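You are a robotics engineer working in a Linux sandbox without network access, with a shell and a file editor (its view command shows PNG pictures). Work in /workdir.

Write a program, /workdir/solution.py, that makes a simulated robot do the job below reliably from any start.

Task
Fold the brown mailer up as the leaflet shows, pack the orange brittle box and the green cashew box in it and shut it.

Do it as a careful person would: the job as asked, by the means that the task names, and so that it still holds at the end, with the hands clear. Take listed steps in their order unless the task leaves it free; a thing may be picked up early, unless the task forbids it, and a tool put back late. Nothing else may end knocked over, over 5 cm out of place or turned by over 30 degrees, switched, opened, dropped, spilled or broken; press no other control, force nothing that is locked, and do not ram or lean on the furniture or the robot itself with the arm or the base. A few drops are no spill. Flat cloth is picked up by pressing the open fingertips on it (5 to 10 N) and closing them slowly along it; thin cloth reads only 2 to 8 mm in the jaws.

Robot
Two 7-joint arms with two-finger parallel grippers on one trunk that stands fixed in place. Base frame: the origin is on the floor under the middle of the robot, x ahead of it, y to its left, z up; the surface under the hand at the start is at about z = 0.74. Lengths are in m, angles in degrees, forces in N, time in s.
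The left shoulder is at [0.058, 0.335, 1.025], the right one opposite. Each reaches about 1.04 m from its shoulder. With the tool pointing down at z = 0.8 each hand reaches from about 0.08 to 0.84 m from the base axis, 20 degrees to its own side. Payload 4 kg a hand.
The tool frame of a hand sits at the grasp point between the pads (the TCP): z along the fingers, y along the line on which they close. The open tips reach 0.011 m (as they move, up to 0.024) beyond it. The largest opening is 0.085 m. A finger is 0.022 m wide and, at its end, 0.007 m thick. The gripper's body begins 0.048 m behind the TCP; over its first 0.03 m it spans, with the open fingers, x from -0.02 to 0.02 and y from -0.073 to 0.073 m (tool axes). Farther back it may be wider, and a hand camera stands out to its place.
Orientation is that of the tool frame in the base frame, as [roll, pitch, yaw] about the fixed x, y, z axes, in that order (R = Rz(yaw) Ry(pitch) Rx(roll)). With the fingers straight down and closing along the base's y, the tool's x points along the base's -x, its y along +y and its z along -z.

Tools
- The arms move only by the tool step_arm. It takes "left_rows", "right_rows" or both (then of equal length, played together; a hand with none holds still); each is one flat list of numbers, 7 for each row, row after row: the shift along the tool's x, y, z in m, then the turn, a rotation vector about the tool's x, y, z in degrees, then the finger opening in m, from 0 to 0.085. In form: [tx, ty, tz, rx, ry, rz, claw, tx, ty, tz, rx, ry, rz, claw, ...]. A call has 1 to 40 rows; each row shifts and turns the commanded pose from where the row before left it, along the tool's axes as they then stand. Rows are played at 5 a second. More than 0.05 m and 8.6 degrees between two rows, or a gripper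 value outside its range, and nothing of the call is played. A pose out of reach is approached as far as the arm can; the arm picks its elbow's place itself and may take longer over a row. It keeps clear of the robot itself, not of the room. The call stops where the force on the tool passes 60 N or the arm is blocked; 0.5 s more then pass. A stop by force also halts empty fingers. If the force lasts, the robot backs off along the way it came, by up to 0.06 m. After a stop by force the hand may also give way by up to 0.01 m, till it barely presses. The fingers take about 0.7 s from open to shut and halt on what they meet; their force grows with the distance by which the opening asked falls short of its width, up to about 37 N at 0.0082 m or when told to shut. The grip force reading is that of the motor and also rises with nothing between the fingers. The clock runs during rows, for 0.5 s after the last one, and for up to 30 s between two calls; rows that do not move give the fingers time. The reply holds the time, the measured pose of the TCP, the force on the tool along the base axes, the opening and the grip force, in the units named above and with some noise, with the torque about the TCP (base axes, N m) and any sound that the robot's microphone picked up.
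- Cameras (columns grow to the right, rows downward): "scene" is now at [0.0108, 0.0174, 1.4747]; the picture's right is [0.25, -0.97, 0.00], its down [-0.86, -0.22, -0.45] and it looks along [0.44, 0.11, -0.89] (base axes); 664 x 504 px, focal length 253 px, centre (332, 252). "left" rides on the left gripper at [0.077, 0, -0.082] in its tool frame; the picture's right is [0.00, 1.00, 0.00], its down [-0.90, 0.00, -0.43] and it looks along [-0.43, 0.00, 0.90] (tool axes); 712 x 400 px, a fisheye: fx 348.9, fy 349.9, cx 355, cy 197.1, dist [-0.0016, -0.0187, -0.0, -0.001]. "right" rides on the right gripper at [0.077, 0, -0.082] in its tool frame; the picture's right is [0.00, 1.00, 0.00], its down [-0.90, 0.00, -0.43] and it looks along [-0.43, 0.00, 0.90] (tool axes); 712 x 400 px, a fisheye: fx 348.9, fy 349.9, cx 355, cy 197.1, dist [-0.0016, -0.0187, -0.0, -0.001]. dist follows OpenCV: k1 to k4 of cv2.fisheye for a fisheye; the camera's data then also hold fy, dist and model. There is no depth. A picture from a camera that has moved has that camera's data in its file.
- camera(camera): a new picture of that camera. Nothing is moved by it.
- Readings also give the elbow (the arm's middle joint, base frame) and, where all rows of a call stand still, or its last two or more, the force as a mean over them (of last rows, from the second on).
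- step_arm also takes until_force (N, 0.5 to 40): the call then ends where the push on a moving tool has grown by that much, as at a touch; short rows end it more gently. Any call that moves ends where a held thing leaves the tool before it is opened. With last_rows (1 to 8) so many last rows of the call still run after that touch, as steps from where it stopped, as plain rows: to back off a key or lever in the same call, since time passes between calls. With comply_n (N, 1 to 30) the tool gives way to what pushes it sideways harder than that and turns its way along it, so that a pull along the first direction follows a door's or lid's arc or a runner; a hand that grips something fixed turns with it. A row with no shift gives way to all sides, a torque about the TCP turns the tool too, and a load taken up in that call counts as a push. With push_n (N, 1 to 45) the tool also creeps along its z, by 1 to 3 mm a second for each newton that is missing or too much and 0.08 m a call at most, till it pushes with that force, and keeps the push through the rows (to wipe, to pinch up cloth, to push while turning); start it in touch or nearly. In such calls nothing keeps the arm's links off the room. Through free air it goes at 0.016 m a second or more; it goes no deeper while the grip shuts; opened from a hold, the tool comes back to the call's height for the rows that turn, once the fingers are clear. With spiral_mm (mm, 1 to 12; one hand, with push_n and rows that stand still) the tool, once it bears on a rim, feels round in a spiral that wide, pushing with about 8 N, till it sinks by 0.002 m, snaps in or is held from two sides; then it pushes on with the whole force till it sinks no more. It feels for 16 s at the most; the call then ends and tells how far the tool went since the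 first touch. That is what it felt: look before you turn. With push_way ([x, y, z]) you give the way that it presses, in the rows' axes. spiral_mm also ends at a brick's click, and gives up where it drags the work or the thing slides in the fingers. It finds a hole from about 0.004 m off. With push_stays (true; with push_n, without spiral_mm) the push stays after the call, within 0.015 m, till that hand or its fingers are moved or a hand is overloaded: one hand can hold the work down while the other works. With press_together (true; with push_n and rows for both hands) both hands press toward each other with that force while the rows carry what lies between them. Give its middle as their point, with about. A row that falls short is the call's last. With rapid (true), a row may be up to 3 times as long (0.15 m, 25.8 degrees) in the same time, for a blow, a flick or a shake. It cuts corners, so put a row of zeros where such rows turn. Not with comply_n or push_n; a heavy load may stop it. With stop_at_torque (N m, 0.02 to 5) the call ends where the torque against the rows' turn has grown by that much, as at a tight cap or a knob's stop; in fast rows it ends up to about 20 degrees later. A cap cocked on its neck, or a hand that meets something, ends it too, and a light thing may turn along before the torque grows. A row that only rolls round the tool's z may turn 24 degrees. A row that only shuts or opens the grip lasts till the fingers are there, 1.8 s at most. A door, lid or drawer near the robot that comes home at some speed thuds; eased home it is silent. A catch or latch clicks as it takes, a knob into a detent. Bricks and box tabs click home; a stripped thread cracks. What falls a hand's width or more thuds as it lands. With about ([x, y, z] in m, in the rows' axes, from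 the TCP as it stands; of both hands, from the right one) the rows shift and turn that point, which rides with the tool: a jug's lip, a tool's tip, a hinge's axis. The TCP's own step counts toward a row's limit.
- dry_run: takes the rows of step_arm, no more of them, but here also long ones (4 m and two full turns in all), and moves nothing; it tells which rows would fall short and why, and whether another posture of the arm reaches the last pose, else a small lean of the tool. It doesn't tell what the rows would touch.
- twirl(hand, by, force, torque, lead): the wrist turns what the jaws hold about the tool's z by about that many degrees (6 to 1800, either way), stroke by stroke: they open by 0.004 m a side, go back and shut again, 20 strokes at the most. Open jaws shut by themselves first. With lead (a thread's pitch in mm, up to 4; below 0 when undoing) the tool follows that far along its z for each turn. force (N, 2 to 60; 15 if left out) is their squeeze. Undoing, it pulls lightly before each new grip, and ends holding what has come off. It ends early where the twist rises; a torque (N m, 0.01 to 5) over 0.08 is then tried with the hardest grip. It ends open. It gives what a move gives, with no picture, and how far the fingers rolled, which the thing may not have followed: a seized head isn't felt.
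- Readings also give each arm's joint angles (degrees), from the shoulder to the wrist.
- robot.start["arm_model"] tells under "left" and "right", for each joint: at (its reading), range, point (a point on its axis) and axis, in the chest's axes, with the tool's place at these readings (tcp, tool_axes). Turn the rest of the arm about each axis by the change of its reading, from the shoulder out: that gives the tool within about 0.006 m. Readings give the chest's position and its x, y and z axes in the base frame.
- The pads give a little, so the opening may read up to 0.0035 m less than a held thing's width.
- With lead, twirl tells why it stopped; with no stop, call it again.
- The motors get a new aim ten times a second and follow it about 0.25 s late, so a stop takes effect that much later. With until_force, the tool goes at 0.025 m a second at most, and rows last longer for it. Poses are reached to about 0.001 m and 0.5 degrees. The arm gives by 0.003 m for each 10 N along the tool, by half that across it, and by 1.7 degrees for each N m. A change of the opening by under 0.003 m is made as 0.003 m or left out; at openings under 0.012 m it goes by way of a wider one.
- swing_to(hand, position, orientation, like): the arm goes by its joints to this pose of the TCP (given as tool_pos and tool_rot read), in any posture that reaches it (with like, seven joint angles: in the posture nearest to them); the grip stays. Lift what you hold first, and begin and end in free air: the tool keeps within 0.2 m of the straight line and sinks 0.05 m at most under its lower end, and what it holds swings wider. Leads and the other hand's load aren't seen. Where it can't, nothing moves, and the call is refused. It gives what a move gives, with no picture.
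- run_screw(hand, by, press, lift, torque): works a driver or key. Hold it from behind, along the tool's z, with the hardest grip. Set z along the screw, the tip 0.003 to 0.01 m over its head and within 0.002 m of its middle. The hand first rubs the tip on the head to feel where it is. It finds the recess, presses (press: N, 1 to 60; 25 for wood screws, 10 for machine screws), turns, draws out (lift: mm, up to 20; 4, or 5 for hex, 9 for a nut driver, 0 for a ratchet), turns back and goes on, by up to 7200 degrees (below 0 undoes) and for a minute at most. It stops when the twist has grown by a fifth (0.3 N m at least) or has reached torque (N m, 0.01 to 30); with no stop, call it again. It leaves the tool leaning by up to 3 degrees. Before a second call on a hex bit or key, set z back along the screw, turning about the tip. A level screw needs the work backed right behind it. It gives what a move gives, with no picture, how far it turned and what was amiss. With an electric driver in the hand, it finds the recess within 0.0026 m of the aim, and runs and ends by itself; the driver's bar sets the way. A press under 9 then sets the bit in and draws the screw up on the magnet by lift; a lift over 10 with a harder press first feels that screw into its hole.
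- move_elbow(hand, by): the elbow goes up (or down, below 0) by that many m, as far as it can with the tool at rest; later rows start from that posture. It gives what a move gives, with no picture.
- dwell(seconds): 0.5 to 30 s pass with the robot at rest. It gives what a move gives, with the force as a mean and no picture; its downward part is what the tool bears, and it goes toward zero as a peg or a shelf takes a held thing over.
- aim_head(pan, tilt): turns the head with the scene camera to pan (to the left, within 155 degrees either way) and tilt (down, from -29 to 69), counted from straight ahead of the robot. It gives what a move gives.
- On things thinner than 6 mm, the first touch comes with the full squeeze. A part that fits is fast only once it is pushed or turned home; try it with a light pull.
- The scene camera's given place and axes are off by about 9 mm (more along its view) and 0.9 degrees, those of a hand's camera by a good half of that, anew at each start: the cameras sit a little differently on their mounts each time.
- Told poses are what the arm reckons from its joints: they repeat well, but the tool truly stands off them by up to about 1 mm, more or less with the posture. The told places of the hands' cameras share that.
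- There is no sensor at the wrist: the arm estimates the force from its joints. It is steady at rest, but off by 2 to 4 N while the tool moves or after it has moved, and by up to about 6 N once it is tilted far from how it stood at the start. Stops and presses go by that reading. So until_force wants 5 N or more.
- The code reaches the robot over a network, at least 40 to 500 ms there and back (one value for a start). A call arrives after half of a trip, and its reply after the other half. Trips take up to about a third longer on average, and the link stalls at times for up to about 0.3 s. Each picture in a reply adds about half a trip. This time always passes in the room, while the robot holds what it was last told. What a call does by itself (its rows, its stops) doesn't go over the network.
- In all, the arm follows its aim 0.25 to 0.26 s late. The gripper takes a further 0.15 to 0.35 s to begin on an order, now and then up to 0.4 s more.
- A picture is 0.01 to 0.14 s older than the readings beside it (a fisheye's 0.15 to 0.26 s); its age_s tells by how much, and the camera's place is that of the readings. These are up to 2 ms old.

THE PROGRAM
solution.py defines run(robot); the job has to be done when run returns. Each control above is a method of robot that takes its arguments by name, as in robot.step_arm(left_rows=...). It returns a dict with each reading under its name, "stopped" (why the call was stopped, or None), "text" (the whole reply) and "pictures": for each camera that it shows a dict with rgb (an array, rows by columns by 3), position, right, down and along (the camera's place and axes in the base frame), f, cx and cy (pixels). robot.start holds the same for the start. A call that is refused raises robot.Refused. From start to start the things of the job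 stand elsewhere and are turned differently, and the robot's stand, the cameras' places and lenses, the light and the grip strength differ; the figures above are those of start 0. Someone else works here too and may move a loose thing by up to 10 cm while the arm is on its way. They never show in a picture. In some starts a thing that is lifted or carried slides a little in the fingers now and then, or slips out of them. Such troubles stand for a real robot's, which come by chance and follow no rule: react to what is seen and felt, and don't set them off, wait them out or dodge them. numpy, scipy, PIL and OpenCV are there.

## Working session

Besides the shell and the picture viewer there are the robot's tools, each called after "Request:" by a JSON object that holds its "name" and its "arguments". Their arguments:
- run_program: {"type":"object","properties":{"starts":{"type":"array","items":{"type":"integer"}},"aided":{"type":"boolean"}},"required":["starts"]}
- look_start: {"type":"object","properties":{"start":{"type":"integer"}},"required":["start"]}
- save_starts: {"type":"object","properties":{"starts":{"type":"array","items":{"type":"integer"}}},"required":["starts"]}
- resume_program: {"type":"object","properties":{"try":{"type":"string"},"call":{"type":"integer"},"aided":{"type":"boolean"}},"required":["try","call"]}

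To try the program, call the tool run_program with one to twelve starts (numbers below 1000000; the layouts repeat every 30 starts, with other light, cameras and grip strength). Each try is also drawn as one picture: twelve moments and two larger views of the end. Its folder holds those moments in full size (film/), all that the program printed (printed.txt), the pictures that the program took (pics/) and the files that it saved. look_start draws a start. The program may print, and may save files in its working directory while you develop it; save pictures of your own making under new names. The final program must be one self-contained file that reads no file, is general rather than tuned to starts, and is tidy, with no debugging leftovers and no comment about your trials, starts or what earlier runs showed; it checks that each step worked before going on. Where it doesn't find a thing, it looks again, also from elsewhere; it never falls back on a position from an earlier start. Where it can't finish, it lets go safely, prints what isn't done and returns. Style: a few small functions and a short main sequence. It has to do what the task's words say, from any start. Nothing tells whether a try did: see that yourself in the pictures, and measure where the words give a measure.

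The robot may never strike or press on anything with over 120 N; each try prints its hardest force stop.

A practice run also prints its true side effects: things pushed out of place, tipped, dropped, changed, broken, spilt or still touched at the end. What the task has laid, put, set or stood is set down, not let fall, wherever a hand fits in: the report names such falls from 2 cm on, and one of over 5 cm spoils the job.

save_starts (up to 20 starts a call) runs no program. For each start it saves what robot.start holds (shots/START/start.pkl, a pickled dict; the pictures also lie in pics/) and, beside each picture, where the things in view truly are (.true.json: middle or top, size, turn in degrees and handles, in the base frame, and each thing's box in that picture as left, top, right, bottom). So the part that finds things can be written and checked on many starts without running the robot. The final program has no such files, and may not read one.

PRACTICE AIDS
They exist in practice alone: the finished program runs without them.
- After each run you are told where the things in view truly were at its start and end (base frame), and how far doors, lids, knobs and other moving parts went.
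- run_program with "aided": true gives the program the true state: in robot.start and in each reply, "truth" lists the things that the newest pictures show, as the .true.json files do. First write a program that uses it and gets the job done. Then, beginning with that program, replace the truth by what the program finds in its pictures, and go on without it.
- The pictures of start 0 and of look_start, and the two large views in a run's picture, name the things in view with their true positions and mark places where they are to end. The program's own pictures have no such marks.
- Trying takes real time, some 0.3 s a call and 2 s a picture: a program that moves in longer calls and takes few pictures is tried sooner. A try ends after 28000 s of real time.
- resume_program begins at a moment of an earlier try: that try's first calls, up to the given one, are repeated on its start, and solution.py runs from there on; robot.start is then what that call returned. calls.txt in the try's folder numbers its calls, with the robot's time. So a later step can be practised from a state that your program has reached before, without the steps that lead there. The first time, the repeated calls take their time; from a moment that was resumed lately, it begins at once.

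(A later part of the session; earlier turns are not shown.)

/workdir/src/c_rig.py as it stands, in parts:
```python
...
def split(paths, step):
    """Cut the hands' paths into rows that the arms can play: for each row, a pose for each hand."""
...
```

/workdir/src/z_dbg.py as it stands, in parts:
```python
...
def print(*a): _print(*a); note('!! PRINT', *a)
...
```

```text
truly, parts that move: brown mailer back wall turns from 90 (shut) to 0 (open) degrees: -0 at the start, -0.1 to 139.1 on the way, 91.2 at the end; brown mailer right back ear turns from 90 (shut) to 0 (open) degrees: 0 at the start, -7.8 to 146.2 on the way, 89.6 at the end; brown mailer right outer wall turns from 90 (shut) to 0 (open) degrees: 0 at the start, -4.1 to 90.4 on the way, 89.6 at the end; brown mailer lid turns from 90 (shut) to 0 (open) degrees: -0 at the start, -8.8 to 91 on the way, 91 at the end; brown mailer front wall turns from 90 (shut) to 0 (open) degrees: 0 at the start, 0 to 129.7 on the way, 89.2 at the end; brown mailer right inner wall turns from 90 (shut) to 0 (open) degrees: 0 at the start, 0 to 125.6 on the way, 98.7 at the end; brown mailer left back ear turns from 90 (shut) to 0 (open) degrees: 0 at the start, -6.8 to 146.9 on the way, 89.6 at the end; brown mailer right wall top turns from 90 (shut) to 0 (open) degrees: 0 at the start, 0 to 82.6 on the way, 80.6 at the end
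The mailer is folded, packed and shut.

start 232: the program ran to its end; ended at 756 s after 331 calls; force stops 0; side effects: none; picture: runs/093_start232/film.png
truly, at the start (base frame, m): brown mailer middle [0.516, -0.159, 0.741], turned 18.0 degrees; orange brittle box middle [0.336, 0.266, 0.749], turned 96.0 degrees; brown mailer inside top [0.515, -0.155, 0.743], turned 18.0 degrees; green cashew box middle [0.57, 0.163, 0.75], turned -101.0 degrees; brown mailer front wall middle [0.545, -0.247, 0.741], turned to 0.0 degrees (shut 90.0, open 0.0); brown mailer left front ear middle [0.424, -0.286, 0.741], turned to -0.0 degrees (shut 90.0, open 0.0); brown mailer left outer wall middle [0.388, -0.201, 0.741], turned to 0.0 degrees (shut 90.0, open 0.0); brown mailer tuck flap middle [0.431, 0.1, 0.741], turned to -0.0 degrees (shut 90.0, open 0.0); brown mailer back wall middle [0.487, -0.07, 0.741], turned to -0.0 degrees (shut 90.0, open 0.0); brown mailer left wall top middle [0.355, -0.212, 0.741], turned to 0.0 degrees (shut 90.0, open 0.0); leaflet middle [0.734, 0.27, 0.873], turned -90.0 degrees; brown mailer right front ear middle [0.666, -0.206, 0.741], turned to -0.0 degrees (shut 90.0, open 0.0); brown mailer left back ear middle [0.366, -0.112, 0.741], turned to 0.0 degrees (shut 90.0, open 0.0); brown mailer right outer wall middle [0.644, -0.117, 0.741], turned to 0.0 degrees (shut 90.0, open 0.0); brown mailer left inner wall middle [0.322, -0.223, 0.741], turned to 0.0 degrees (shut 90.0, open 0.0); brown mailer right lid wing middle [0.568, 0.053, 0.741], turned to 0.0 degrees (shut 90.0, open 0.0)
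truly, at the end (base frame, m): brown mailer right wall top middle [0.439, -0.325, 0.804], turned to 90.7 degrees (shut 90.0, open 0.0); brown mailer left wall top middle [0.439, -0.124, 0.805], turned to 90.3 degrees (shut 90.0, open 0.0); brown mailer right outer wall middle [0.439, -0.328, 0.773], turned to 89.6 degrees (shut 90.0, open 0.0); brown mailer left outer wall middle [0.439, -0.121, 0.773], turned to 89.6 degrees (shut 90.0, open 0.0); brown mailer right lid wing middle [0.439, -0.316, 0.779], turned to 91.3 degrees (shut 90.0, open 0.0); brown mailer left lid wing middle [0.439, -0.133, 0.779], turned to 90.9 degrees (shut 90.0, open 0.0); brown mailer right inner wall middle [0.439, -0.321, 0.773], turned to 88.7 degrees (shut 90.0, open 0.0); brown mailer left inner wall middle [0.439, -0.128, 0.773], turned to 89.0 degrees (shut 90.0, open 0.0); brown mailer lid middle [0.439, -0.225, 0.802], turned to 91.0 degrees (shut 90.0, open 0.0); brown mailer front wall middle [0.377, -0.225, 0.773], turned to 89.2 degrees (shut 90.0, open 0.0); brown mailer tuck flap middle [0.38, -0.225, 0.772], turned to 88.6 degrees (shut 90.0, open 0.0); brown mailer back wall middle [0.5, -0.225, 0.773], turned to 91.2 degrees (shut 90.0, open 0.0); leaflet middle [0.734, 0.27, 0.873], turned -90.0 degrees
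truly, parts that move: brown mailer front wall turns from 90 (shut) to 0 (open) degrees: 0 at the start, 0 to 137.1 on the way, 89.2 at the end; brown mailer left front ear turns from 90 (shut) to 0 (open) degrees: -0 at the start, -4.9 to 148.5 on the way, 89.5 at the end; brown mailer left outer wall turns from 90 (shut) to 0 (open) degrees: 0 at the start, -0.1 to 90.5 on the way, 89.6 at the end; brown mailer tuck flap turns from 90 (shut) to 0 (open) degrees: -0 at the start, -0 to 129.2 on the way, 88.6 at the end; brown mailer back wall turns from 90 (shut) to 0 (open) degrees: -0 at the start, -0.1 to 139.1 on the way, 91.2 at the end; brown mailer left wall top turns from 90 (shut) to 0 (open) degrees: 0 at the start, 0 to 92.1 on the way, 90.3 at the end; brown mailer right front ear turns from 90 (shut) to 0 (open) degrees: -0 at the start, -5.2 to 151.1 on the way, 89.6 at the end; brown mailer left back ear turns from 90 (shut) to 0 (open) degrees: 0 at the start, -6.8 to 146.2 on the way, 89.6 at the end
The mailer is folded, packed and shut.

start 238: the program ran to its end; ended at 857 s after 314 calls; force stops 0; side effects: none; picture: runs/093_start238/film.png
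truly, at the start (base frame, m): brown mailer middle [0.34, -0.126, 0.741], turned -106.0 degrees; orange brittle box middle [0.352, 0.246, 0.749], turned -84.0 degrees; brown mailer inside top [0.344, -0.127, 0.743], turned -106.0 degrees; green cashew box middle [0.453, 0.195, 0.75], turned 153.0 degrees; leaflet middle [0.679, 0.276, 0.873], turned -91.0 degrees; brown mailer lid middle [0.518, -0.176, 0.741], turned to -0.0 degrees (shut 90.0, open 0.0); brown mailer left inner wall middle [0.396, 0.071, 0.741], turned to 0.0 degrees (shut 90.0, open 0.0); brown mailer back wall middle [0.43, -0.151, 0.741], turned to -0.0 degrees (shut 90.0, open 0.0); brown mailer tuck flap middle [0.602, -0.2, 0.741], turned to -0.0 degrees (shut 90.0, open 0.0); brown mailer right lid wing middle [0.487, -0.287, 0.741], turned to 0.0 degrees (shut 90.0, open 0.0); brown mailer left lid wing middle [0.55, -0.065, 0.741], turned to 0.0 degrees (shut 90.0, open 0.0); brown mailer left wall top middle [0.386, 0.038, 0.741], turned to 0.0 degrees (shut 90.0, open 0.0); brown mailer right back ear middle [0.394, -0.273, 0.741], turned to 0.0 degrees (shut 90.0, open 0.0); brown mailer left back ear middle [0.463, -0.028, 0.741], turned to 0.0 degrees (shut 90.0, open 0.0); brown mailer left outer wall middle [0.377, 0.004, 0.741], turned to 0.0 degrees (shut 90.0, open 0.0); brown mailer right outer wall middle [0.303, -0.256, 0.741], turned to 0.0 degrees (shut 90.0, open 0.0)
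truly, at the end (base frame, m): brown mailer left wall top middle [0.432, -0.117, 0.804], turned to 92.7 degrees (shut 90.0, open 0.0); brown mailer right wall top middle [0.419, -0.317, 0.805], turned to 84.8 degrees (shut 90.0, open 0.0); brown mailer left outer wall middle [0.432, -0.114, 0.773], turned to 89.6 degrees (shut 90.0, open 0.0); brown mailer left lid wing middle [0.432, -0.126, 0.779], turned to 93.1 degrees (shut 90.0, open 0.0); brown mailer left inner wall middle [0.432, -0.121, 0.773], turned to 86.6 degrees (shut 90.0, open 0.0); brown mailer right outer wall middle [0.418, -0.32, 0.773], turned to 89.6 degrees (shut 90.0, open 0.0); brown mailer right lid wing middle [0.419, -0.308, 0.779], turned to 91.6 degrees (shut 90.0, open 0.0); brown mailer right inner wall middle [0.419, -0.313, 0.774], turned to 94.6 degrees (shut 90.0, open 0.0); brown mailer lid middle [0.426, -0.217, 0.802], turned to 91.0 degrees (shut 90.0, open 0.0); brown mailer front wall middle [0.364, -0.213, 0.773], turned to 89.2 degrees (shut 90.0, open 0.0); brown mailer tuck flap middle [0.367, -0.213, 0.772], turned to 88.6 degrees (shut 90.0, open 0.0); brown mailer back wall middle [0.486, -0.221, 0.773], turned to 91.2 degrees (shut 90.0, open 0.0); leaflet middle [0.679, 0.276, 0.873], turned -91.0 degrees
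truly, parts that move: brown mailer lid turns from 90 (shut) to 0 (open) degrees: -0 at the start, -3.2 to 91 on the way, 91 at the end; brown mailer left inner wall turns from 90 (shut) to 0 (open) degrees: 0 at the start, 0 to 101.2 on the way, 86.6 at the end; brown mailer back wall turns from 90 (shut) to 0 (open) degrees: -0 at the start, -0 to 138.9 on the way, 91.2 at the end; brown mailer tuck flap turns from 90 (shut) to 0 (open) degrees: -0 at the start, -0 to 129.6 on the way, 88.6 at the end; brown mailer right lid wing turns from 90 (shut) to 0 (open) degrees: 0 at the start, 0 to 154.8 on the way, 91.6 at the end; brown mailer left lid wing turns from 90 (shut) to 0 (open) degrees: 0 at the start, 0 to 156.7 on the way, 93.1 at the end; brown mailer left wall top turns from 90 (shut) to 0 (open) degrees: 0 at the start, 0 to 93.8 on the way, 92.7 at the end; brown mailer right back ear turns from 90 (shut) to 0 (open) degrees: 0 at the start, -7.1 to 147.5 on the way, 89.6 at the end
green box: the left hand does not hold the green box any more
The mailer is folded, packed and shut.

start 227: the program ran to its end; ended at 734 s after 311 calls; force stops 0; side effects: none; picture: runs/093_start227/film.png
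truly, at the start (base frame, m): brown mailer middle [0.338, -0.07, 0.741], turned -98.0 degrees; orange brittle box middle [0.314, 0.244, 0.749], turned 150.0 degrees; brown mailer inside top [0.341, -0.07, 0.743], turned -98.0 degrees; green cashew box middle [0.496, 0.147, 0.75], turned -83.0 degrees; leaflet middle [0.676, 0.316, 0.873], turned -90.0 degrees; brown mailer lid middle [0.52, -0.095, 0.741], turned to -0.0 degrees (shut 90.0, open 0.0); brown mailer tuck flap middle [0.607, -0.107, 0.741], turned to -0.0 degrees (shut 90.0, open 0.0); brown mailer right lid wing middle [0.505, -0.209, 0.741], turned to 0.0 degrees (shut 90.0, open 0.0); brown mailer back wall middle [0.43, -0.082, 0.741], turned to -0.0 degrees (shut 90.0, open 0.0); brown mailer left lid wing middle [0.537, 0.019, 0.741], turned to 0.0 degrees (shut 90.0, open 0.0); brown mailer right back ear middle [0.411, -0.208, 0.741], turned to 0.0 degrees (shut 90.0, open 0.0); brown mailer left back ear middle [0.446, 0.044, 0.741], turned to 0.0 degrees (shut 90.0, open 0.0); brown mailer right outer wall middle [0.319, -0.203, 0.741], turned to 0.0 degrees (shut 90.0, open 0.0); brown mailer left inner wall middle [0.366, 0.133, 0.741], turned to 0.0 degrees (shut 90.0, open 0.0); brown mailer right wall top middle [0.314, -0.238, 0.741], turned to 0.0 degrees (shut 90.0, open 0.0); brown mailer left outer wall middle [0.356, 0.064, 0.741], turned to 0.0 degrees (shut 90.0, open 0.0)
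truly, at the end (base frame, m): brown mailer left wall top middle [0.438, -0.125, 0.805], turned to 89.5 degrees (shut 90.0, open 0.0); brown mailer right wall top middle [0.439, -0.325, 0.804], turned to 90.9 degrees (shut 90.0, open 0.0); brown mailer left outer wall middle [0.438, -0.121, 0.773], turned to 89.6 degrees (shut 90.0, open 0.0); brown mailer right outer wall middle [0.439, -0.328, 0.773], turned to 89.6 degrees (shut 90.0, open 0.0); brown mailer left lid wing middle [0.438, -0.133, 0.779], turned to 91.2 degrees (shut 90.0, open 0.0); brown mailer right lid wing middle [0.439, -0.316, 0.779], turned to 91.5 degrees (shut 90.0, open 0.0); brown mailer left inner wall middle [0.438, -0.128, 0.774], turned to 89.8 degrees (shut 90.0, open 0.0); brown mailer right inner wall middle [0.439, -0.321, 0.773], turned to 88.4 degrees (shut 90.0, open 0.0); brown mailer lid middle [0.439, -0.225, 0.802], turned to 91.0 degrees (shut 90.0, open 0.0); brown mailer front wall middle [0.377, -0.225, 0.773], turned to 89.2 degrees (shut 90.0, open 0.0); brown mailer tuck flap middle [0.38, -0.225, 0.772], turned to 88.6 degrees (shut 90.0, open 0.0); brown mailer back wall middle [0.499, -0.225, 0.773], turned to 91.2 degrees (shut 90.0, open 0.0); leaflet middle [0.676, 0.316, 0.873], turned -90.0 degrees
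truly, parts that move: brown mailer lid turns from 90 (shut) to 0 (open) degrees: -0 at the start, -3.5 to 91 on the way, 91 at the end; brown mailer tuck flap turns from 90 (shut) to 0 (open) degrees: -0 at the start, -0 to 129 on the way, 88.6 at the end; brown mailer right lid wing turns from 90 (shut) to 0 (open) degrees: 0 at the start, 0 to 155 on the way, 91.5 at the end; brown mailer back wall turns from 90 (shut) to 0 (open) degrees: -0 at the start, -0 to 138.7 on the way, 91.2 at the end; brown mailer left lid wing turns from 90 (shut) to 0 (open) degrees: 0 at the start, -1.3 to 154.1 on the way, 91.2 at the end; brown mailer right back ear turns from 90 (shut) to 0 (open) degrees: 0 at the start, -6.8 to 145.4 on the way, 89.6 at the end; brown mailer left back ear turns from 90 (shut) to 0 (open) degrees: 0 at the start, -6.3 to 146.5 on the way, 89.6 at the end; brown mailer right outer wall turns from 90 (shut) to 0 (open) degrees: 0 at the start, -3.8 to 90.5 on the way, 89.6 at the end
green box: the left hand does not hold the green box any more
The mailer is folded, packed and shut.

start 211: the program ran to its end; ended at 718 s after 299 calls; force stops 1, the hardest at 60 N; side effects: none; picture: runs/093_start211/film.png
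truly, at the start (base frame, m): brown mailer middle [0.354, -0.075, 0.741], turned -89.0 degrees; orange brittle box middle [0.498, 0.169, 0.749], turned -169.0 degrees; brown mailer inside top [0.358, -0.075, 0.743], turned -89.0 degrees; green cashew box middle [0.456, 0.252, 0.75], turned -166.0 degrees; leaflet middle [0.684, 0.27, 0.873], turned -90.0 degrees; brown mailer right lid wing middle [0.542, -0.187, 0.741], turned to 0.0 degrees (shut 90.0, open 0.0); brown mailer right back ear middle [0.449, -0.201, 0.741], turned to 0.0 degrees (shut 90.0, open 0.0); brown mailer lid middle [0.539, -0.071, 0.741], turned to -0.0 degrees (shut 90.0, open 0.0); brown mailer back wall middle [0.447, -0.073, 0.741], turned to -0.0 degrees (shut 90.0, open 0.0); brown mailer left inner wall middle [0.35, 0.129, 0.741], turned to 0.0 degrees (shut 90.0, open 0.0); brown mailer left back ear middle [0.443, 0.054, 0.741], turned to 0.0 degrees (shut 90.0, open 0.0); brown mailer tuck flap middle [0.626, -0.069, 0.741], turned to -0.0 degrees (shut 90.0, open 0.0); brown mailer left lid wing middle [0.537, 0.044, 0.741], turned to 0.0 degrees (shut 90.0, open 0.0); brown mailer left wall top middle [0.35, 0.095, 0.741], turned to 0.0 degrees (shut 90.0, open 0.0); brown mailer right outer wall middle [0.357, -0.21, 0.741], turned to 0.0 degrees (shut 90.0, open 0.0); brown mailer right wall top middle [0.358, -0.245, 0.741], turned to 0.0 degrees (shut 90.0, open 0.0)
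truly, at the end (base frame, m): brown mailer right wall top middle [0.443, -0.326, 0.805], turned to 78.6 degrees (shut 90.0, open 0.0); brown mailer left wall top middle [0.436, -0.125, 0.805], turned to 87.8 degrees (shut 90.0, open 0.0); brown mailer right outer wall middle [0.443, -0.329, 0.773], turned to 89.7 degrees (shut 90.0, open 0.0); brown mailer left outer wall middle [0.436, -0.122, 0.773], turned to 89.6 degrees (shut 90.0, open 0.0); brown mailer right lid wing middle [0.443, -0.317, 0.779], turned to 90.7 degrees (shut 90.0, open 0.0); brown mailer right inner wall middle [0.443, -0.322, 0.775], turned to 100.6 degrees (shut 90.0, open 0.0); brown mailer left lid wing middle [0.437, -0.134, 0.779], turned to 92.0 degrees (shut 90.0, open 0.0); brown mailer left inner wall middle [0.437, -0.129, 0.774], turned to 91.6 degrees (shut 90.0, open 0.0); brown mailer lid middle [0.44, -0.226, 0.802], turned to 91.0 degrees (shut 90.0, open 0.0); brown mailer front wall middle [0.378, -0.228, 0.773], turned to 89.2 degrees (shut 90.0, open 0.0); brown mailer tuck flap middle [0.381, -0.227, 0.772], turned to 88.6 degrees (shut 90.0, open 0.0); brown mailer back wall middle [0.5, -0.224, 0.773], turned to 91.2 degrees (shut 90.0, open 0.0); leaflet middle [0.684, 0.27, 0.873], turned -90.0 degrees
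truly, parts that move: brown mailer right lid wing turns from 90 (shut) to 0 (open) degrees: 0 at the start, 0 to 153.6 on the way, 90.7 at the end; brown mailer right back ear turns from 90 (shut) to 0 (open) degrees: 0 at the start, -10.8 to 149.1 on the way, 89.6 at the end; brown mailer lid turns from 90 (shut) to 0 (open) degrees: -0 at the start, -6.4 to 91 on the way, 91 at the end; brown mailer back wall turns from 90 (shut) to 0 (open) degrees: -0 at the start, -0 to 140.2 on the way, 91.2 at the end; brown mailer left inner wall turns from 90 (shut) to 0 (open) degrees: 0 at the start, 0 to 134.5 on the way, 91.6 at the end; brown mailer left back ear turns from 90 (shut) to 0 (open) degrees: 0 at the start, -8.8 to 148.6 on the way, 89.6 at the end; brown mailer tuck flap turns from 90 (shut) to 0 (open) degrees: -0 at the start, -0 to 130.7 on the way, 88.6 at the end; brown mailer left lid wing turns from 90 (shut) to 0 (open) degrees: 0 at the start, -1.5 to 154.5 on the way, 92 at the end
The mailer is folded, packed and shut.

start 214: the program ran to its end; ended at 802 s after 307 calls; force stops 1, the hardest at 60 N; side effects: none; picture: runs/093_start214/film.png
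truly, at the start (base frame, m): brown mailer middle [0.482, -0.142, 0.741], turned -68.0 degrees; orange brittle box middle [0.41, 0.308, 0.749], turned 34.0 degrees; brown mailer inside top [0.485, -0.14, 0.743], turned -68.0 degrees; green cashew box middle [0.457, 0.189, 0.75], turned 161.0 degrees; brown mailer front wall middle [0.395, -0.176, 0.741], turned to 0.0 degrees (shut 90.0, open 0.0); leaflet middle [0.721, 0.357, 0.873], turned -92.0 degrees; brown mailer left front ear middle [0.349, -0.058, 0.741], turned to -0.0 degrees (shut 90.0, open 0.0); brown mailer left outer wall middle [0.431, -0.016, 0.741], turned to 0.0 degrees (shut 90.0, open 0.0); brown mailer back wall middle [0.568, -0.107, 0.741], turned to -0.0 degrees (shut 90.0, open 0.0); brown mailer right front ear middle [0.444, -0.294, 0.741], turned to -0.0 degrees (shut 90.0, open 0.0); brown mailer right outer wall middle [0.532, -0.267, 0.741], turned to 0.0 degrees (shut 90.0, open 0.0); brown mailer left wall top middle [0.418, 0.016, 0.741], turned to 0.0 degrees (shut 90.0, open 0.0); brown mailer left back ear middle [0.519, 0.011, 0.741], turned to 0.0 degrees (shut 90.0, open 0.0); brown mailer right wall top middle [0.545, -0.299, 0.741], turned to 0.0 degrees (shut 90.0, open 0.0); brown mailer right back ear middle [0.614, -0.225, 0.741], turned to 0.0 degrees (shut 90.0, open 0.0); brown mailer left inner wall middle [0.405, 0.048, 0.741], turned to 0.0 degrees (shut 90.0, open 0.0)
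truly, at the end (base frame, m): brown mailer left wall top middle [0.439, -0.124, 0.805], turned to 88.2 degrees (shut 90.0, open 0.0); brown mailer right wall top middle [0.439, -0.324, 0.804], turned to 91.2 degrees (shut 90.0, open 0.0); brown mailer left outer wall middle [0.439, -0.121, 0.773], turned to 89.6 degrees (shut 90.0, open 0.0); brown mailer right outer wall middle [0.439, -0.328, 0.773], turned to 89.6 degrees (shut 90.0, open 0.0); brown mailer left lid wing middle [0.439, -0.132, 0.779], turned to 90.7 degrees (shut 90.0, open 0.0); brown mailer left inner wall middle [0.439, -0.128, 0.774], turned to 91.2 degrees (shut 90.0, open 0.0); brown mailer right lid wing middle [0.439, -0.315, 0.779], turned to 92.6 degrees (shut 90.0, open 0.0); brown mailer right inner wall middle [0.439, -0.321, 0.773], turned to 88.2 degrees (shut 90.0, open 0.0); brown mailer lid middle [0.439, -0.224, 0.802], turned to 90.8 degrees (shut 90.0, open 0.0); brown mailer tuck flap middle [0.38, -0.224, 0.772], turned to 88.8 degrees (shut 90.0, open 0.0); brown mailer front wall middle [0.377, -0.224, 0.773], turned to 89.2 degrees (shut 90.0, open 0.0); brown mailer back wall middle [0.5, -0.224, 0.773], turned to 91.1 degrees (shut 90.0, open 0.0)
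truly, parts that move: brown mailer front wall turns from 90 (shut) to 0 (open) degrees: 0 at the start, 0 to 137 on the way, 89.2 at the end; brown mailer left front ear turns from 90 (shut) to 0 (open) degrees: -0 at the start, -4.6 to 149.1 on the way, 89.5 at the end; brown mailer left outer wall turns from 90 (shut) to 0 (open) degrees: 0 at the start, -0.1 to 90.5 on the way, 89.6 at the end; brown mailer back wall turns from 90 (shut) to 0 (open) degrees: -0 at the start, -0 to 139.1 on the way, 91.1 at the end; brown mailer right front ear turns from 90 (shut) to 0 (open) degrees: -0 at the start, -4.8 to 151.2 on the way, 89.6 at the end; brown mailer right outer wall turns from 90 (shut) to 0 (open) degrees: 0 at the start, -4.1 to 90.4 on the way, 89.6 at the end; brown mailer left wall top turns from 90 (shut) to 0 (open) degrees: 0 at the start, 0 to 89.7 on the way, 88.2 at the end; brown mailer left back ear turns from 90 (shut) to 0 (open) degrees: 0 at the start, -6.8 to 147.2 on the way, 89.6 at the end
The mailer is folded, packed and shut.

start 215: the program ran to its end; ended at 717 s after 298 calls; force stops 0; side effects: none; picture: runs/093_start215/film.png
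truly, at the start (base frame, m): brown mailer middle [0.332, -0.128, 0.741], turned -102.0 degrees; orange brittle box middle [0.33, 0.2, 0.749], turned 47.0 degrees; brown mailer inside top [0.336, -0.129, 0.743], turned -102.0 degrees; green cashew box middle [0.487, 0.209, 0.75], turned -6.0 degrees; leaflet middle [0.684, 0.27, 0.873], turned -90.0 degrees; brown mailer right lid wing middle [0.489, -0.279, 0.741], turned to 0.0 degrees (shut 90.0, open 0.0); brown mailer lid middle [0.512, -0.166, 0.741], turned to -0.0 degrees (shut 90.0, open 0.0); brown mailer back wall middle [0.423, -0.147, 0.741], turned to -0.0 degrees (shut 90.0, open 0.0); brown mailer tuck flap middle [0.598, -0.184, 0.741], turned to -0.0 degrees (shut 90.0, open 0.0); brown mailer right back ear middle [0.395, -0.271, 0.741], turned to 0.0 degrees (shut 90.0, open 0.0); brown mailer left inner wall middle [0.374, 0.072, 0.741], turned to 0.0 degrees (shut 90.0, open 0.0); brown mailer left wall top middle [0.367, 0.038, 0.741], turned to 0.0 degrees (shut 90.0, open 0.0); brown mailer left lid wing middle [0.537, -0.053, 0.741], turned to 0.0 degrees (shut 90.0, open 0.0); brown mailer left back ear middle [0.448, -0.022, 0.741], turned to 0.0 degrees (shut 90.0, open 0.0); brown mailer right outer wall middle [0.304, -0.26, 0.741], turned to 0.0 degrees (shut 90.0, open 0.0); brown mailer left outer wall middle [0.36, 0.004, 0.741], turned to 0.0 degrees (shut 90.0, open 0.0)
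truly, at the end (base frame, m): brown mailer left wall top middle [0.433, -0.125, 0.804], turned to 90.9 degrees (shut 90.0, open 0.0); brown mailer right wall top middle [0.432, -0.325, 0.805], turned to 85.9 degrees (shut 90.0, open 0.0); brown mailer left outer wall middle [0.433, -0.121, 0.773], turned to 89.6 degrees (shut 90.0, open 0.0); brown mailer right outer wall middle [0.432, -0.328, 0.773], turned to 89.6 degrees (shut 90.0, open 0.0); brown mailer left lid wing middle [0.433, -0.133, 0.779], turned to 91.1 degrees (shut 90.0, open 0.0); brown mailer right lid wing middle [0.432, -0.316, 0.779], turned to 91.8 degrees (shut 90.0, open 0.0); brown mailer right inner wall middle [0.432, -0.321, 0.774], turned to 93.5 degrees (shut 90.0, open 0.0); brown mailer left inner wall middle [0.433, -0.129, 0.773], turned to 88.5 degrees (shut 90.0, open 0.0); brown mailer lid middle [0.433, -0.225, 0.802], turned to 90.8 degrees (shut 90.0, open 0.0); brown mailer tuck flap middle [0.374, -0.225, 0.772], turned to 88.8 degrees (shut 90.0, open 0.0); brown mailer front wall middle [0.371, -0.225, 0.773], turned to 89.2 degrees (shut 90.0, open 0.0); brown mailer back wall middle [0.493, -0.225, 0.773], turned to 91.2 degrees (shut 90.0, open 0.0); leaflet middle [0.684, 0.27, 0.873], turned -90.0 degrees
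truly, parts that move: brown mailer right lid wing turns from 90 (shut) to 0 (open) degrees: 0 at the start, 0 to 155.1 on the way, 91.8 at the end; brown mailer lid turns from 90 (shut) to 0 (open) degrees: -0 at the start, -3.2 to 90.8 on the way, 90.8 at the end; brown mailer back wall turns from 90 (shut) to 0 (open) degrees: -0 at the start, -0 to 138.4 on the way, 91.2 at the end; brown mailer tuck flap turns from 90 (shut) to 0 (open) degrees: -0 at the start, -0 to 129 on the way, 88.8 at the end; brown mailer right back ear turns from 90 (shut) to 0 (open) degrees: 0 at the start, -6.2 to 146.3 on the way, 89.6 at the end; brown mailer left inner wall turns from 90 (shut) to 0 (open) degrees: 0 at the start, 0 to 109.5 on the way, 88.5 at the end; brown mailer left wall top turns from 90 (shut) to 0 (open) degrees: 0 at the start, 0 to 98 on the way, 90.9 at the end; brown mailer left lid wing turns from 90 (shut) to 0 (open) degrees: 0 at the start, -0.2 to 153.2 on the way, 91.1 at the end
The mailer is folded, packed and shut.

start 219: the program ran to its end; ended at 695 s after 301 calls; force stops 0; side effects: none; picture: runs/093_start219/film.png
truly, at the start (base frame, m): brown mailer middle [0.471, -0.209, 0.741], turned -63.0 degrees; orange brittle box middle [0.427, 0.177, 0.749], turned -43.0 degrees; brown mailer inside top [0.474, -0.207, 0.743], turned -63.0 degrees; green cashew box middle [0.458, 0.299, 0.75], turned -138.0 degrees; brown mailer back wall middle [0.554, -0.166, 0.741], turned to -0.0 degrees (shut 90.0, open 0.0); brown mailer front wall middle [0.389, -0.251, 0.741], turned to 0.0 degrees (shut 90.0, open 0.0); brown mailer right outer wall middle [0.533, -0.329, 0.741], turned to 0.0 degrees (shut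 90.0, open 0.0); brown mailer right back ear middle [0.611, -0.28, 0.741], turned to 0.0 degrees (shut 90.0, open 0.0); brown mailer right front ear middle [0.448, -0.364, 0.741], turned to -0.0 degrees (shut 90.0, open 0.0); brown mailer right wall top middle [0.549, -0.36, 0.741], turned to 0.0 degrees (shut 90.0, open 0.0); brown mailer left outer wall middle [0.409, -0.089, 0.741], turned to 0.0 degrees (shut 90.0, open 0.0); brown mailer right inner wall middle [0.565, -0.39, 0.741], turned to 0.0 degrees (shut 90.0, open 0.0); brown mailer left back ear middle [0.494, -0.054, 0.741], turned to 0.0 degrees (shut 90.0, open 0.0); brown mailer lid middle [0.635, -0.124, 0.741], turned to -0.0 degrees (shut 90.0, open 0.0); brown mailer left front ear middle [0.331, -0.138, 0.741], turned to -0.0 degrees (shut 90.0, open 0.0); brown mailer left inner wall middle [0.377, -0.027, 0.741], turned to 0.0 degrees (shut 90.0, open 0.0)
truly, at the end (base frame, m): brown mailer left wall top middle [0.441, -0.124, 0.805], turned to 90.3 degrees (shut 90.0, open 0.0); brown mailer right wall top middle [0.439, -0.325, 0.804], turned to 91.3 degrees (shut 90.0, open 0.0); brown mailer left outer wall middle [0.441, -0.121, 0.773], turned to 89.6 degrees (shut 90.0, open 0.0); brown mailer right outer wall middle [0.439, -0.328, 0.773], turned to 89.6 degrees (shut 90.0, open 0.0); brown mailer left lid wing middle [0.441, -0.133, 0.779], turned to 90.2 degrees (shut 90.0, open 0.0); brown mailer left inner wall middle [0.44, -0.128, 0.773], turned to 89.0 degrees (shut 90.0, open 0.0); brown mailer right lid wing middle [0.439, -0.316, 0.779], turned to 91.0 degrees (shut 90.0, open 0.0); brown mailer right inner wall middle [0.439, -0.321, 0.773], turned to 88.0 degrees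 (shut 90.0, open 0.0); brown mailer lid middle [0.44, -0.225, 0.802], turned to 91.1 degrees (shut 90.0, open 0.0); brown mailer front wall middle [0.378, -0.224, 0.773], turned to 89.3 degrees (shut 90.0, open 0.0); brown mailer tuck flap middle [0.381, -0.224, 0.772], turned to 88.5 degrees (shut 90.0, open 0.0); brown mailer back wall middle [0.5, -0.225, 0.773], turned to 91.1 degrees (shut 90.0, open 0.0); leaflet middle [0.743, 0.243, 0.873], turned -95.0 degrees
truly, parts that move: brown mailer back wall turns from 90 (shut) to 0 (open) degrees: -0 at the start, -0 to 139.4 on the way, 91.1 at the end; brown mailer front wall turns from 90 (shut) to 0 (open) degrees: 0 at the start, 0 to 136.5 on the way, 89.3 at the end; brown mailer right outer wall turns from 90 (shut) to 0 (open) degrees: 0 at the start, -4 to 90.4 on the way, 89.6 at the end; brown mailer right back ear turns from 90 (shut) to 0 (open) degrees: 0 at the start, -8.6 to 145.7 on the way, 89.6 at the end; brown mailer right front ear turns from 90 (shut) to 0 (open) degrees: -0 at the start, -3.7 to 152.3 on the way, 89.6 at the end; brown mailer right wall top turns from 90 (shut) to 0 (open) degrees: 0 at the start, 0 to 94.3 on the way, 91.3 at the end; brown mailer left outer wall turns from 90 (shut) to 0 (open) degrees: 0 at the start, 0 to 90.5 on the way, 89.6 at the end; brown mailer right inner wall turns from 90 (shut) to 0 (open) degrees: 0 at the start, 0 to 115 on the way, 88 at the end
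The mailer is folded, packed and shut.

start 222: the program ran to its end; ended at 730 s after 306 calls; force stops 0; side effects: none; picture: runs/093_start222/film.png
truly, at the start (base frame, m): brown mailer middle [0.34, -0.104, 0.741], turned -119.0 degrees; orange brittle box middle [0.345, 0.212, 0.749], turned -31.0 degrees; brown mailer inside top [0.343, -0.106, 0.743], turned -119.0 degrees; green cashew box middle [0.479, 0.23, 0.75], turned 43.0 degrees; leaflet middle [0.65, 0.26, 0.873], turned -91.0 degrees; brown mailer lid middle [0.501, -0.195, 0.741], turned to -0.0 degrees (shut 90.0, open 0.0); brown mailer left lid wing middle [0.558, -0.095, 0.741], turned to 0.0 degrees (shut 90.0, open 0.0); brown mailer back wall middle [0.421, -0.15, 0.741], turned to -0.0 degrees (shut 90.0, open 0.0); brown mailer tuck flap middle [0.577, -0.238, 0.741], turned to -0.0 degrees (shut 90.0, open 0.0); brown mailer left back ear middle [0.482, -0.038, 0.741], turned to 0.0 degrees (shut 90.0, open 0.0); brown mailer right lid wing middle [0.445, -0.296, 0.741], turned to 0.0 degrees (shut 90.0, open 0.0); brown mailer left outer wall middle [0.406, 0.014, 0.741], turned to 0.0 degrees (shut 90.0, open 0.0); brown mailer right back ear middle [0.357, -0.26, 0.741], turned to 0.0 degrees (shut 90.0, open 0.0); brown mailer left inner wall middle [0.44, 0.074, 0.741], turned to 0.0 degrees (shut 90.0, open 0.0); brown mailer left wall top middle [0.423, 0.044, 0.741], turned to 0.0 degrees (shut 90.0, open 0.0); brown mailer right outer wall middle [0.274, -0.222, 0.741], turned to 0.0 degrees (shut 90.0, open 0.0)
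truly, at the end (base frame, m): brown mailer left wall top middle [0.435, -0.123, 0.804], turned to 90.7 degrees (shut 90.0, open 0.0); brown mailer right wall top middle [0.427, -0.324, 0.804], turned to 90.5 degrees (shut 90.0, open 0.0); brown mailer left outer wall middle [0.435, -0.12, 0.773], turned to 89.6 degrees (shut 90.0, open 0.0); brown mailer right outer wall middle [0.427, -0.327, 0.773], turned to 89.6 degrees (shut 90.0, open 0.0); brown mailer left lid wing middle [0.435, -0.132, 0.779], turned to 91.0 degrees (shut 90.0, open 0.0); brown mailer left inner wall middle [0.435, -0.127, 0.773], turned to 88.7 degrees (shut 90.0, open 0.0); brown mailer right lid wing middle [0.428, -0.315, 0.779], turned to 90.8 degrees (shut 90.0, open 0.0); brown mailer right inner wall middle [0.427, -0.32, 0.773], turned to 88.8 degrees (shut 90.0, open 0.0); brown mailer lid middle [0.431, -0.223, 0.802], turned to 91.0 degrees (shut 90.0, open 0.0); brown mailer front wall middle [0.369, -0.221, 0.773], turned to 89.2 degrees (shut 90.0, open 0.0); brown mailer tuck flap middle [0.372, -0.221, 0.772], turned to 88.6 degrees (shut 90.0, open 0.0); brown mailer back wall middle [0.492, -0.226, 0.773], turned to 91.2 degrees (shut 90.0, open 0.0); leaflet middle [0.65, 0.26, 0.873], turned -91.0 degrees
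truly, parts that move: brown mailer lid turns from 90 (shut) to 0 (open) degrees: -0 at the start, -3.2 to 91 on the way, 91 at the end; brown mailer left lid wing turns from 90 (shut) to 0 (open) degrees: 0 at the start, -0.1 to 154.5 on the way, 91 at the end; brown mailer back wall turns from 90 (shut) to 0 (open) degrees: -0 at the start, -0 to 139.2 on the way, 91.2 at the end; brown mailer tuck flap turns from 90 (shut) to 0 (open) degrees: -0 at the start, -0 to 128.3 on the way, 88.6 at the end; brown mailer left back ear turns from 90 (shut) to 0 (open) degrees: 0 at the start, -6.8 to 145.4 on the way, 89.6 at the end; brown mailer right lid wing turns from 90 (shut) to 0 (open) degrees: 0 at the start, 0 to 153.9 on the way, 90.8 at the end; brown mailer left outer wall turns from 90 (shut) to 0 (open) degrees: 0 at the start, 0 to 90.4 on the way, 89.6 at the end; brown mailer right back ear turns from 90 (shut) to 0 (open) degrees: 0 at the start, -8 to 147.4 on the way, 89.6 at the end
The mailer is folded, packed and shut.

start 225: the program ran to its end; ended at 728 s after 307 calls; force stops 1, the hardest at 60 N; side effects: none; picture: runs/093_start225/film.png
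truly, at the start (base frame, m): brown mailer middle [0.459, -0.171, 0.741], turned -81.0 degrees; orange brittle box middle [0.357, 0.13, 0.749], turned -4.0 degrees; brown mailer inside top [0.463, -0.171, 0.743], turned -81.0 degrees; green cashew box middle [0.447, 0.323, 0.75], turned 160.0 degrees; brown mailer right back ear middle [0.571, -0.282, 0.741], turned to 0.0 degrees (shut 90.0, open 0.0); leaflet middle [0.656, 0.264, 0.873], turned -85.0 degrees; brown mailer right outer wall middle [0.482, -0.304, 0.741], turned to 0.0 degrees (shut 90.0, open 0.0); brown mailer right wall top middle [0.487, -0.339, 0.741], turned to 0.0 degrees (shut 90.0, open 0.0); brown mailer right lid wing middle [0.661, -0.255, 0.741], turned to 0.0 degrees (shut 90.0, open 0.0); brown mailer back wall middle [0.551, -0.156, 0.741], turned to -0.0 degrees (shut 90.0, open 0.0); brown mailer right inner wall middle [0.493, -0.373, 0.741], turned to 0.0 degrees (shut 90.0, open 0.0); brown mailer lid middle [0.641, -0.141, 0.741], turned to -0.0 degrees (shut 90.0, open 0.0); brown mailer right front ear middle [0.39, -0.312, 0.741], turned to -0.0 degrees (shut 90.0, open 0.0); brown mailer front wall middle [0.368, -0.186, 0.741], turned to 0.0 degrees (shut 90.0, open 0.0); brown mailer left inner wall middle [0.426, 0.03, 0.741], turned to 0.0 degrees (shut 90.0, open 0.0); brown mailer tuck flap middle [0.728, -0.126, 0.741], turned to -0.0 degrees (shut 90.0, open 0.0)
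truly, at the end (base frame, m): brown mailer left wall top middle [0.435, -0.125, 0.805], turned to 89.5 degrees (shut 90.0, open 0.0); brown mailer right wall top middle [0.437, -0.325, 0.805], turned to 79.9 degrees (shut 90.0, open 0.0); brown mailer left outer wall middle [0.435, -0.122, 0.773], turned to 89.6 degrees (shut 90.0, open 0.0); brown mailer right outer wall middle [0.437, -0.329, 0.773], turned to 89.6 degrees (shut 90.0, open 0.0); brown mailer left lid wing middle [0.435, -0.134, 0.779], turned to 91.7 degrees (shut 90.0, open 0.0); brown mailer left inner wall middle [0.435, -0.129, 0.774], turned to 89.8 degrees (shut 90.0, open 0.0); brown mailer right lid wing middle [0.437, -0.317, 0.779], turned to 91.3 degrees (shut 90.0, open 0.0); brown mailer right inner wall middle [0.437, -0.321, 0.775], turned to 99.4 degrees (shut 90.0, open 0.0); brown mailer lid middle [0.436, -0.225, 0.802], turned to 90.9 degrees (shut 90.0, open 0.0); brown mailer tuck flap middle [0.377, -0.226, 0.772], turned to 88.8 degrees (shut 90.0, open 0.0); brown mailer front wall middle [0.374, -0.226, 0.773], turned to 89.2 degrees (shut 90.0, open 0.0); brown mailer back wall middle [0.497, -0.224, 0.773], turned to 91.2 degrees (shut 90.0, open 0.0); leaflet middle [0.656, 0.264, 0.873], turned -85.0 degrees
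truly, parts that move: brown mailer right back ear turns from 90 (shut) to 0 (open) degrees: 0 at the start, -8 to 146.7 on the way, 89.6 at the end; brown mailer right outer wall turns from 90 (shut) to 0 (open) degrees: 0 at the start, -4.3 to 90.5 on the way, 89.6 at the end; brown mailer right wall top turns from 90 (shut) to 0 (open) degrees: 0 at the start, 0 to 82.7 on the way, 79.9 at the end; brown mailer right lid wing turns from 90 (shut) to 0 (open) degrees: 0 at the start, 0 to 154.5 on the way, 91.3 at the end; brown mailer back wall turns from 90 (shut) to 0 (open) degrees: -0 at the start, -0 to 139.2 on the way, 91.2 at the end; brown mailer right inner wall turns from 90 (shut) to 0 (open) degrees: 0 at the start, 0 to 135.7 on the way, 99.4 at the end; brown mailer lid turns from 90 (shut) to 0 (open) degrees: -0 at the start, -2.9 to 90.9 on the way, 90.9 at the end; brown mailer right front ear turns from 90 (shut) to 0 (open) degrees: -0 at the start, -1 to 151.1 on the way, 89.6 at the end
The mailer is folded, packed and shut.
```

```bash
cd /workdir && ls runs/093_start211; cat runs/093_start233/calls.txt | tr '\n' ';'; echo; for s in 211 216 225 238 215 220 232 219; do echo "== $s"; python3 - $s <<'P'
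import sys
L=[l.split() for l in open(f'runs/093_start{sys.argv[1]}/calls.txt')]
L=[(int(l[0]),float(l[1]),l[3]) for l in L if l[0].isdigit()]
groups=[];cur=[]
for i,(n,t,k) in enumerate(L):
    if k=='camera':
        if cur: groups.append(cur); cur=[]
    else: cur.append((n,round(t-L[i-1][1],1),k))
dw=0
for gi,g in enumerate(groups):
    dw+=sum(k=='dwell' for _,_,k in g)
    if dw==6 and 300<L[g[0][0]-1][1] and len(g)>12: print(g[0][0],[d if k=='step_arm' else k[0] for _,d,k in g])
P
done
```

```text
calls.txt
film
film.png
pics
printed.txt
solution.py
1 1.4 s step_arm;2 3.0 s swing_to;3 4.3 s swing_to;4 5.7 s aim_head;5 8.0 s step_arm;6 8.2 s camera;7 8.5 s camera;8 8.8 s camera;9 12.0 s step_arm;10 16.5 s step_arm;11 18.6 s step_arm;12 18.7 s camera;13 19.0 s camera;14 19.3 s camera;15 22.7 s step_arm;16 27.1 s step_arm;17 29.4 s step_arm;18 29.6 s camera;19 29.9 s camera;20 30.2 s camera;21 33.4 s step_arm;22 37.9 s step_arm;23 40.1 s step_arm;24 40.3 s camera;25 40.6 s camera;26 40.9 s camera;27 45.3 s step_arm;28 46.5 s step_arm;29 48.4 s step_arm;30 51.0 s step_arm;31 53.1 s step_arm;
== 211
128 [4.2, 1.8, 13.9, 1.6, 0.8, 0.7, 1.6, 4.0, 3.6, 3.8, 2.6, 2.6, 1.6, 1.9, 1.6, 0.9, 1.4, 1.8, 3.2]
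169 ['m', 2.3, 1.8, 0.8, 'm', 0.8, 'm', 0.9, 'm', 1.7, 4.0, 3.6, 2.6, 2.2, 1.3, 2.4, 3.0, 2.1, 2.3, 2.6, 2.0, 1.8, 2.0]
== 216
171 [4.3, 2.0, 19.4, 1.6, 1.6, 0.9, 0.8, 1.6, 4.0, 3.6, 3.7, 2.5, 2.6, 2.9, 2.0, 1.5, 1.5, 1.4, 1.8, 4.0]
213 ['m', 1.6, 1.8, 0.9, 'm', 0.9, 'm', 1.0, 'm', 1.8, 4.0, 3.6, 2.6, 2.0, 3.3, 1.6, 2.6, 2.4, 2.8, 1.4, 1.8, 2.0]
== 225
128 [4.3, 2.1, 13.7, 1.0, 0.8, 0.7, 1.0, 1.6, 4.0, 3.6, 3.4, 2.7, 2.6, 1.6, 2.0, 1.5, 0.9, 1.4, 1.8, 3.2]
170 ['m', 1.6, 2.3, 0.9, 'm', 0.8, 'm', 0.9, 'm', 2.4, 4.0, 3.7, 2.6, 2.6, 3.3, 1.8, 1.6, 2.3, 1.4, 1.8, 2.0]
== 238
128 [4.7, 2.2, 16.2, 1.2, 1.1, 1.2, 1.9, 4.3, 3.9, 3.3, 2.3, 3.0, 1.9, 2.5, 1.9, 1.3, 1.9, 2.2, 3.5]
170 ['m', 2.1, 2.7, 1.3, 'm', 1.1, 'm', 1.5, 'm', 2.0, 4.3, 3.9, 2.9, 2.4, 2.9, 1.9, 2.0, 2.0, 3.2, 1.6, 2.2, 2.3]
== 215
128 [4.2, 1.8, 15.2, 0.9, 0.7, 0.8, 1.5, 4.0, 3.6, 3.0, 2.5, 2.6, 1.6, 1.9, 1.4, 0.8, 1.4, 1.7, 3.2]
169 ['m', 1.6, 2.3, 0.9, 'm', 0.9, 'm', 0.9, 'm', 1.8, 3.9, 3.6, 2.5, 2.6, 2.5, 1.6, 2.2, 2.3, 2.8, 1.4, 1.8, 1.9]
== 220
128 [4.3, 1.9, 9.0, 0.8, 0.9, 0.7, 1.6, 3.9, 3.6, 3.4, 2.1, 3.0, 1.6, 1.6, 0.7, 1.4, 1.7, 3.4]
169 ['m', 1.6, 1.8, 0.8, 'm', 1.0, 'm', 0.9, 'm', 1.7, 3.9, 3.6, 2.6, 2.6, 2.6, 1.5, 1.7, 1.4, 1.8, 1.9]
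== 232
158 [4.3, 1.8, 8.9, 0.7, 0.8, 0.8, 1.8, 3.9, 3.6, 3.0, 2.0, 2.5, 1.6, 1.5, 1.5, 1.8, 1.8, 3.2]
199 ['m', 1.5, 2.3, 0.8, 'm', 0.8, 'm', 0.9, 'm', 1.5, 4.0, 3.5, 2.6, 2.0, 2.5, 2.3, 2.3, 2.1, 1.8, 1.6, 2.3, 1.3, 1.8, 2.1]
== 219
134 [4.3, 1.8, 3.1, 0.7, 1.5, 0.8, 1.7, 4.0, 3.5, 3.7, 2.0, 2.5, 1.6, 1.6, 1.5, 1.3, 1.8, 3.2]
174 ['m', 1.6, 2.3, 1.0, 'm', 1.0, 'm', 0.9, 'm', 1.7, 3.9, 3.6, 2.6, 1.9, 2.6, 1.5, 1.6, 1.3, 1.8, 2.1]
```

View /workdir/runs/093_start233/film.png

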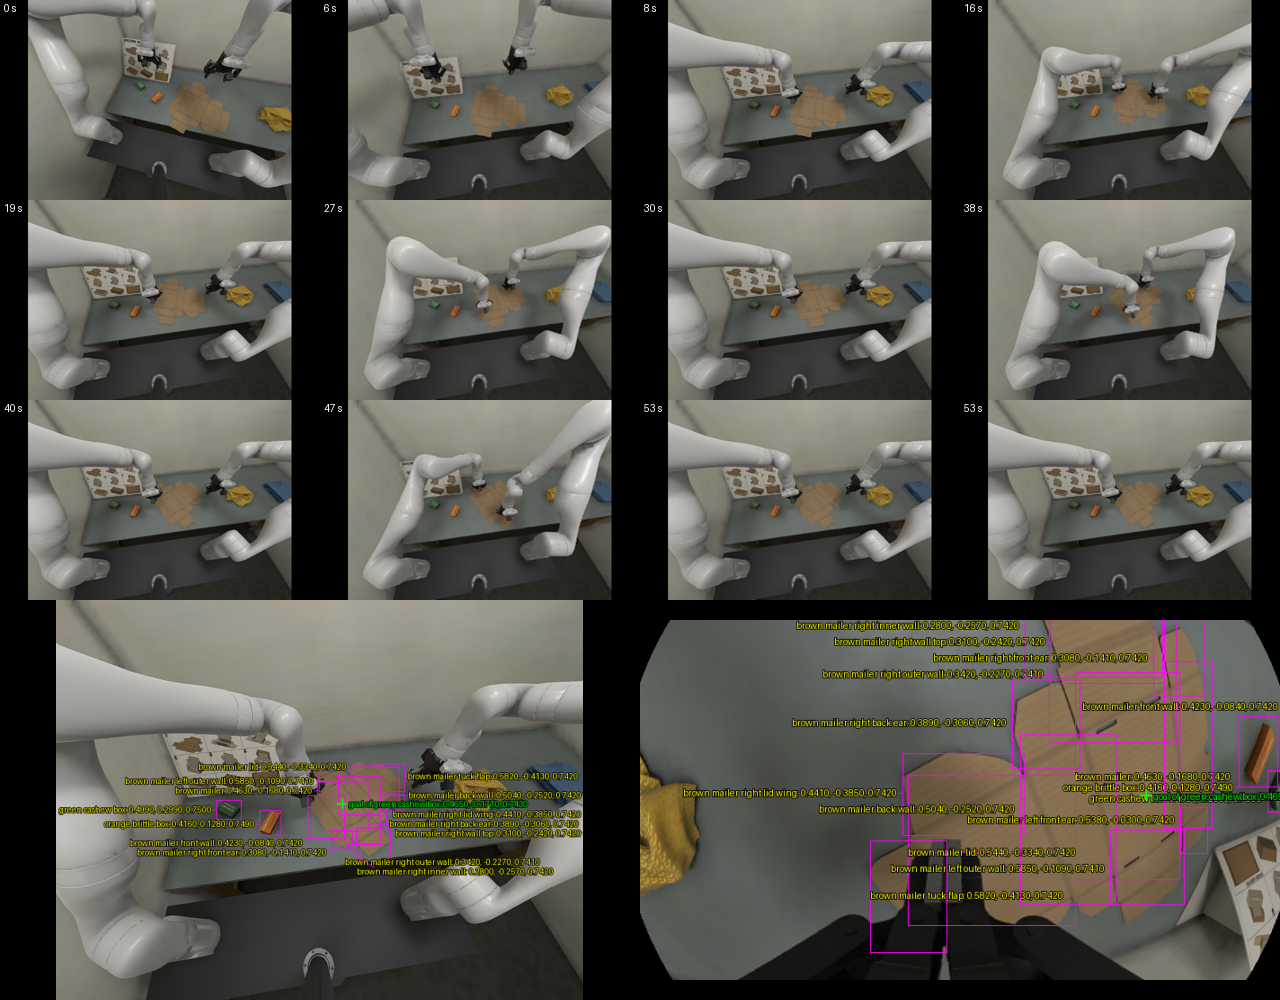

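```bash
cd /workdir; cat > peek3.py <<'P'
import numpy as np
def run(robot):
    print({k: np.round(v, 4).tolist() for k, v in robot.start.items() if k.startswith(('left_','right_'))}, robot.start.get('stopped'), robot.start.get('heard'))
P
cp peek3.py solution.py
```

```text
(no output)
```

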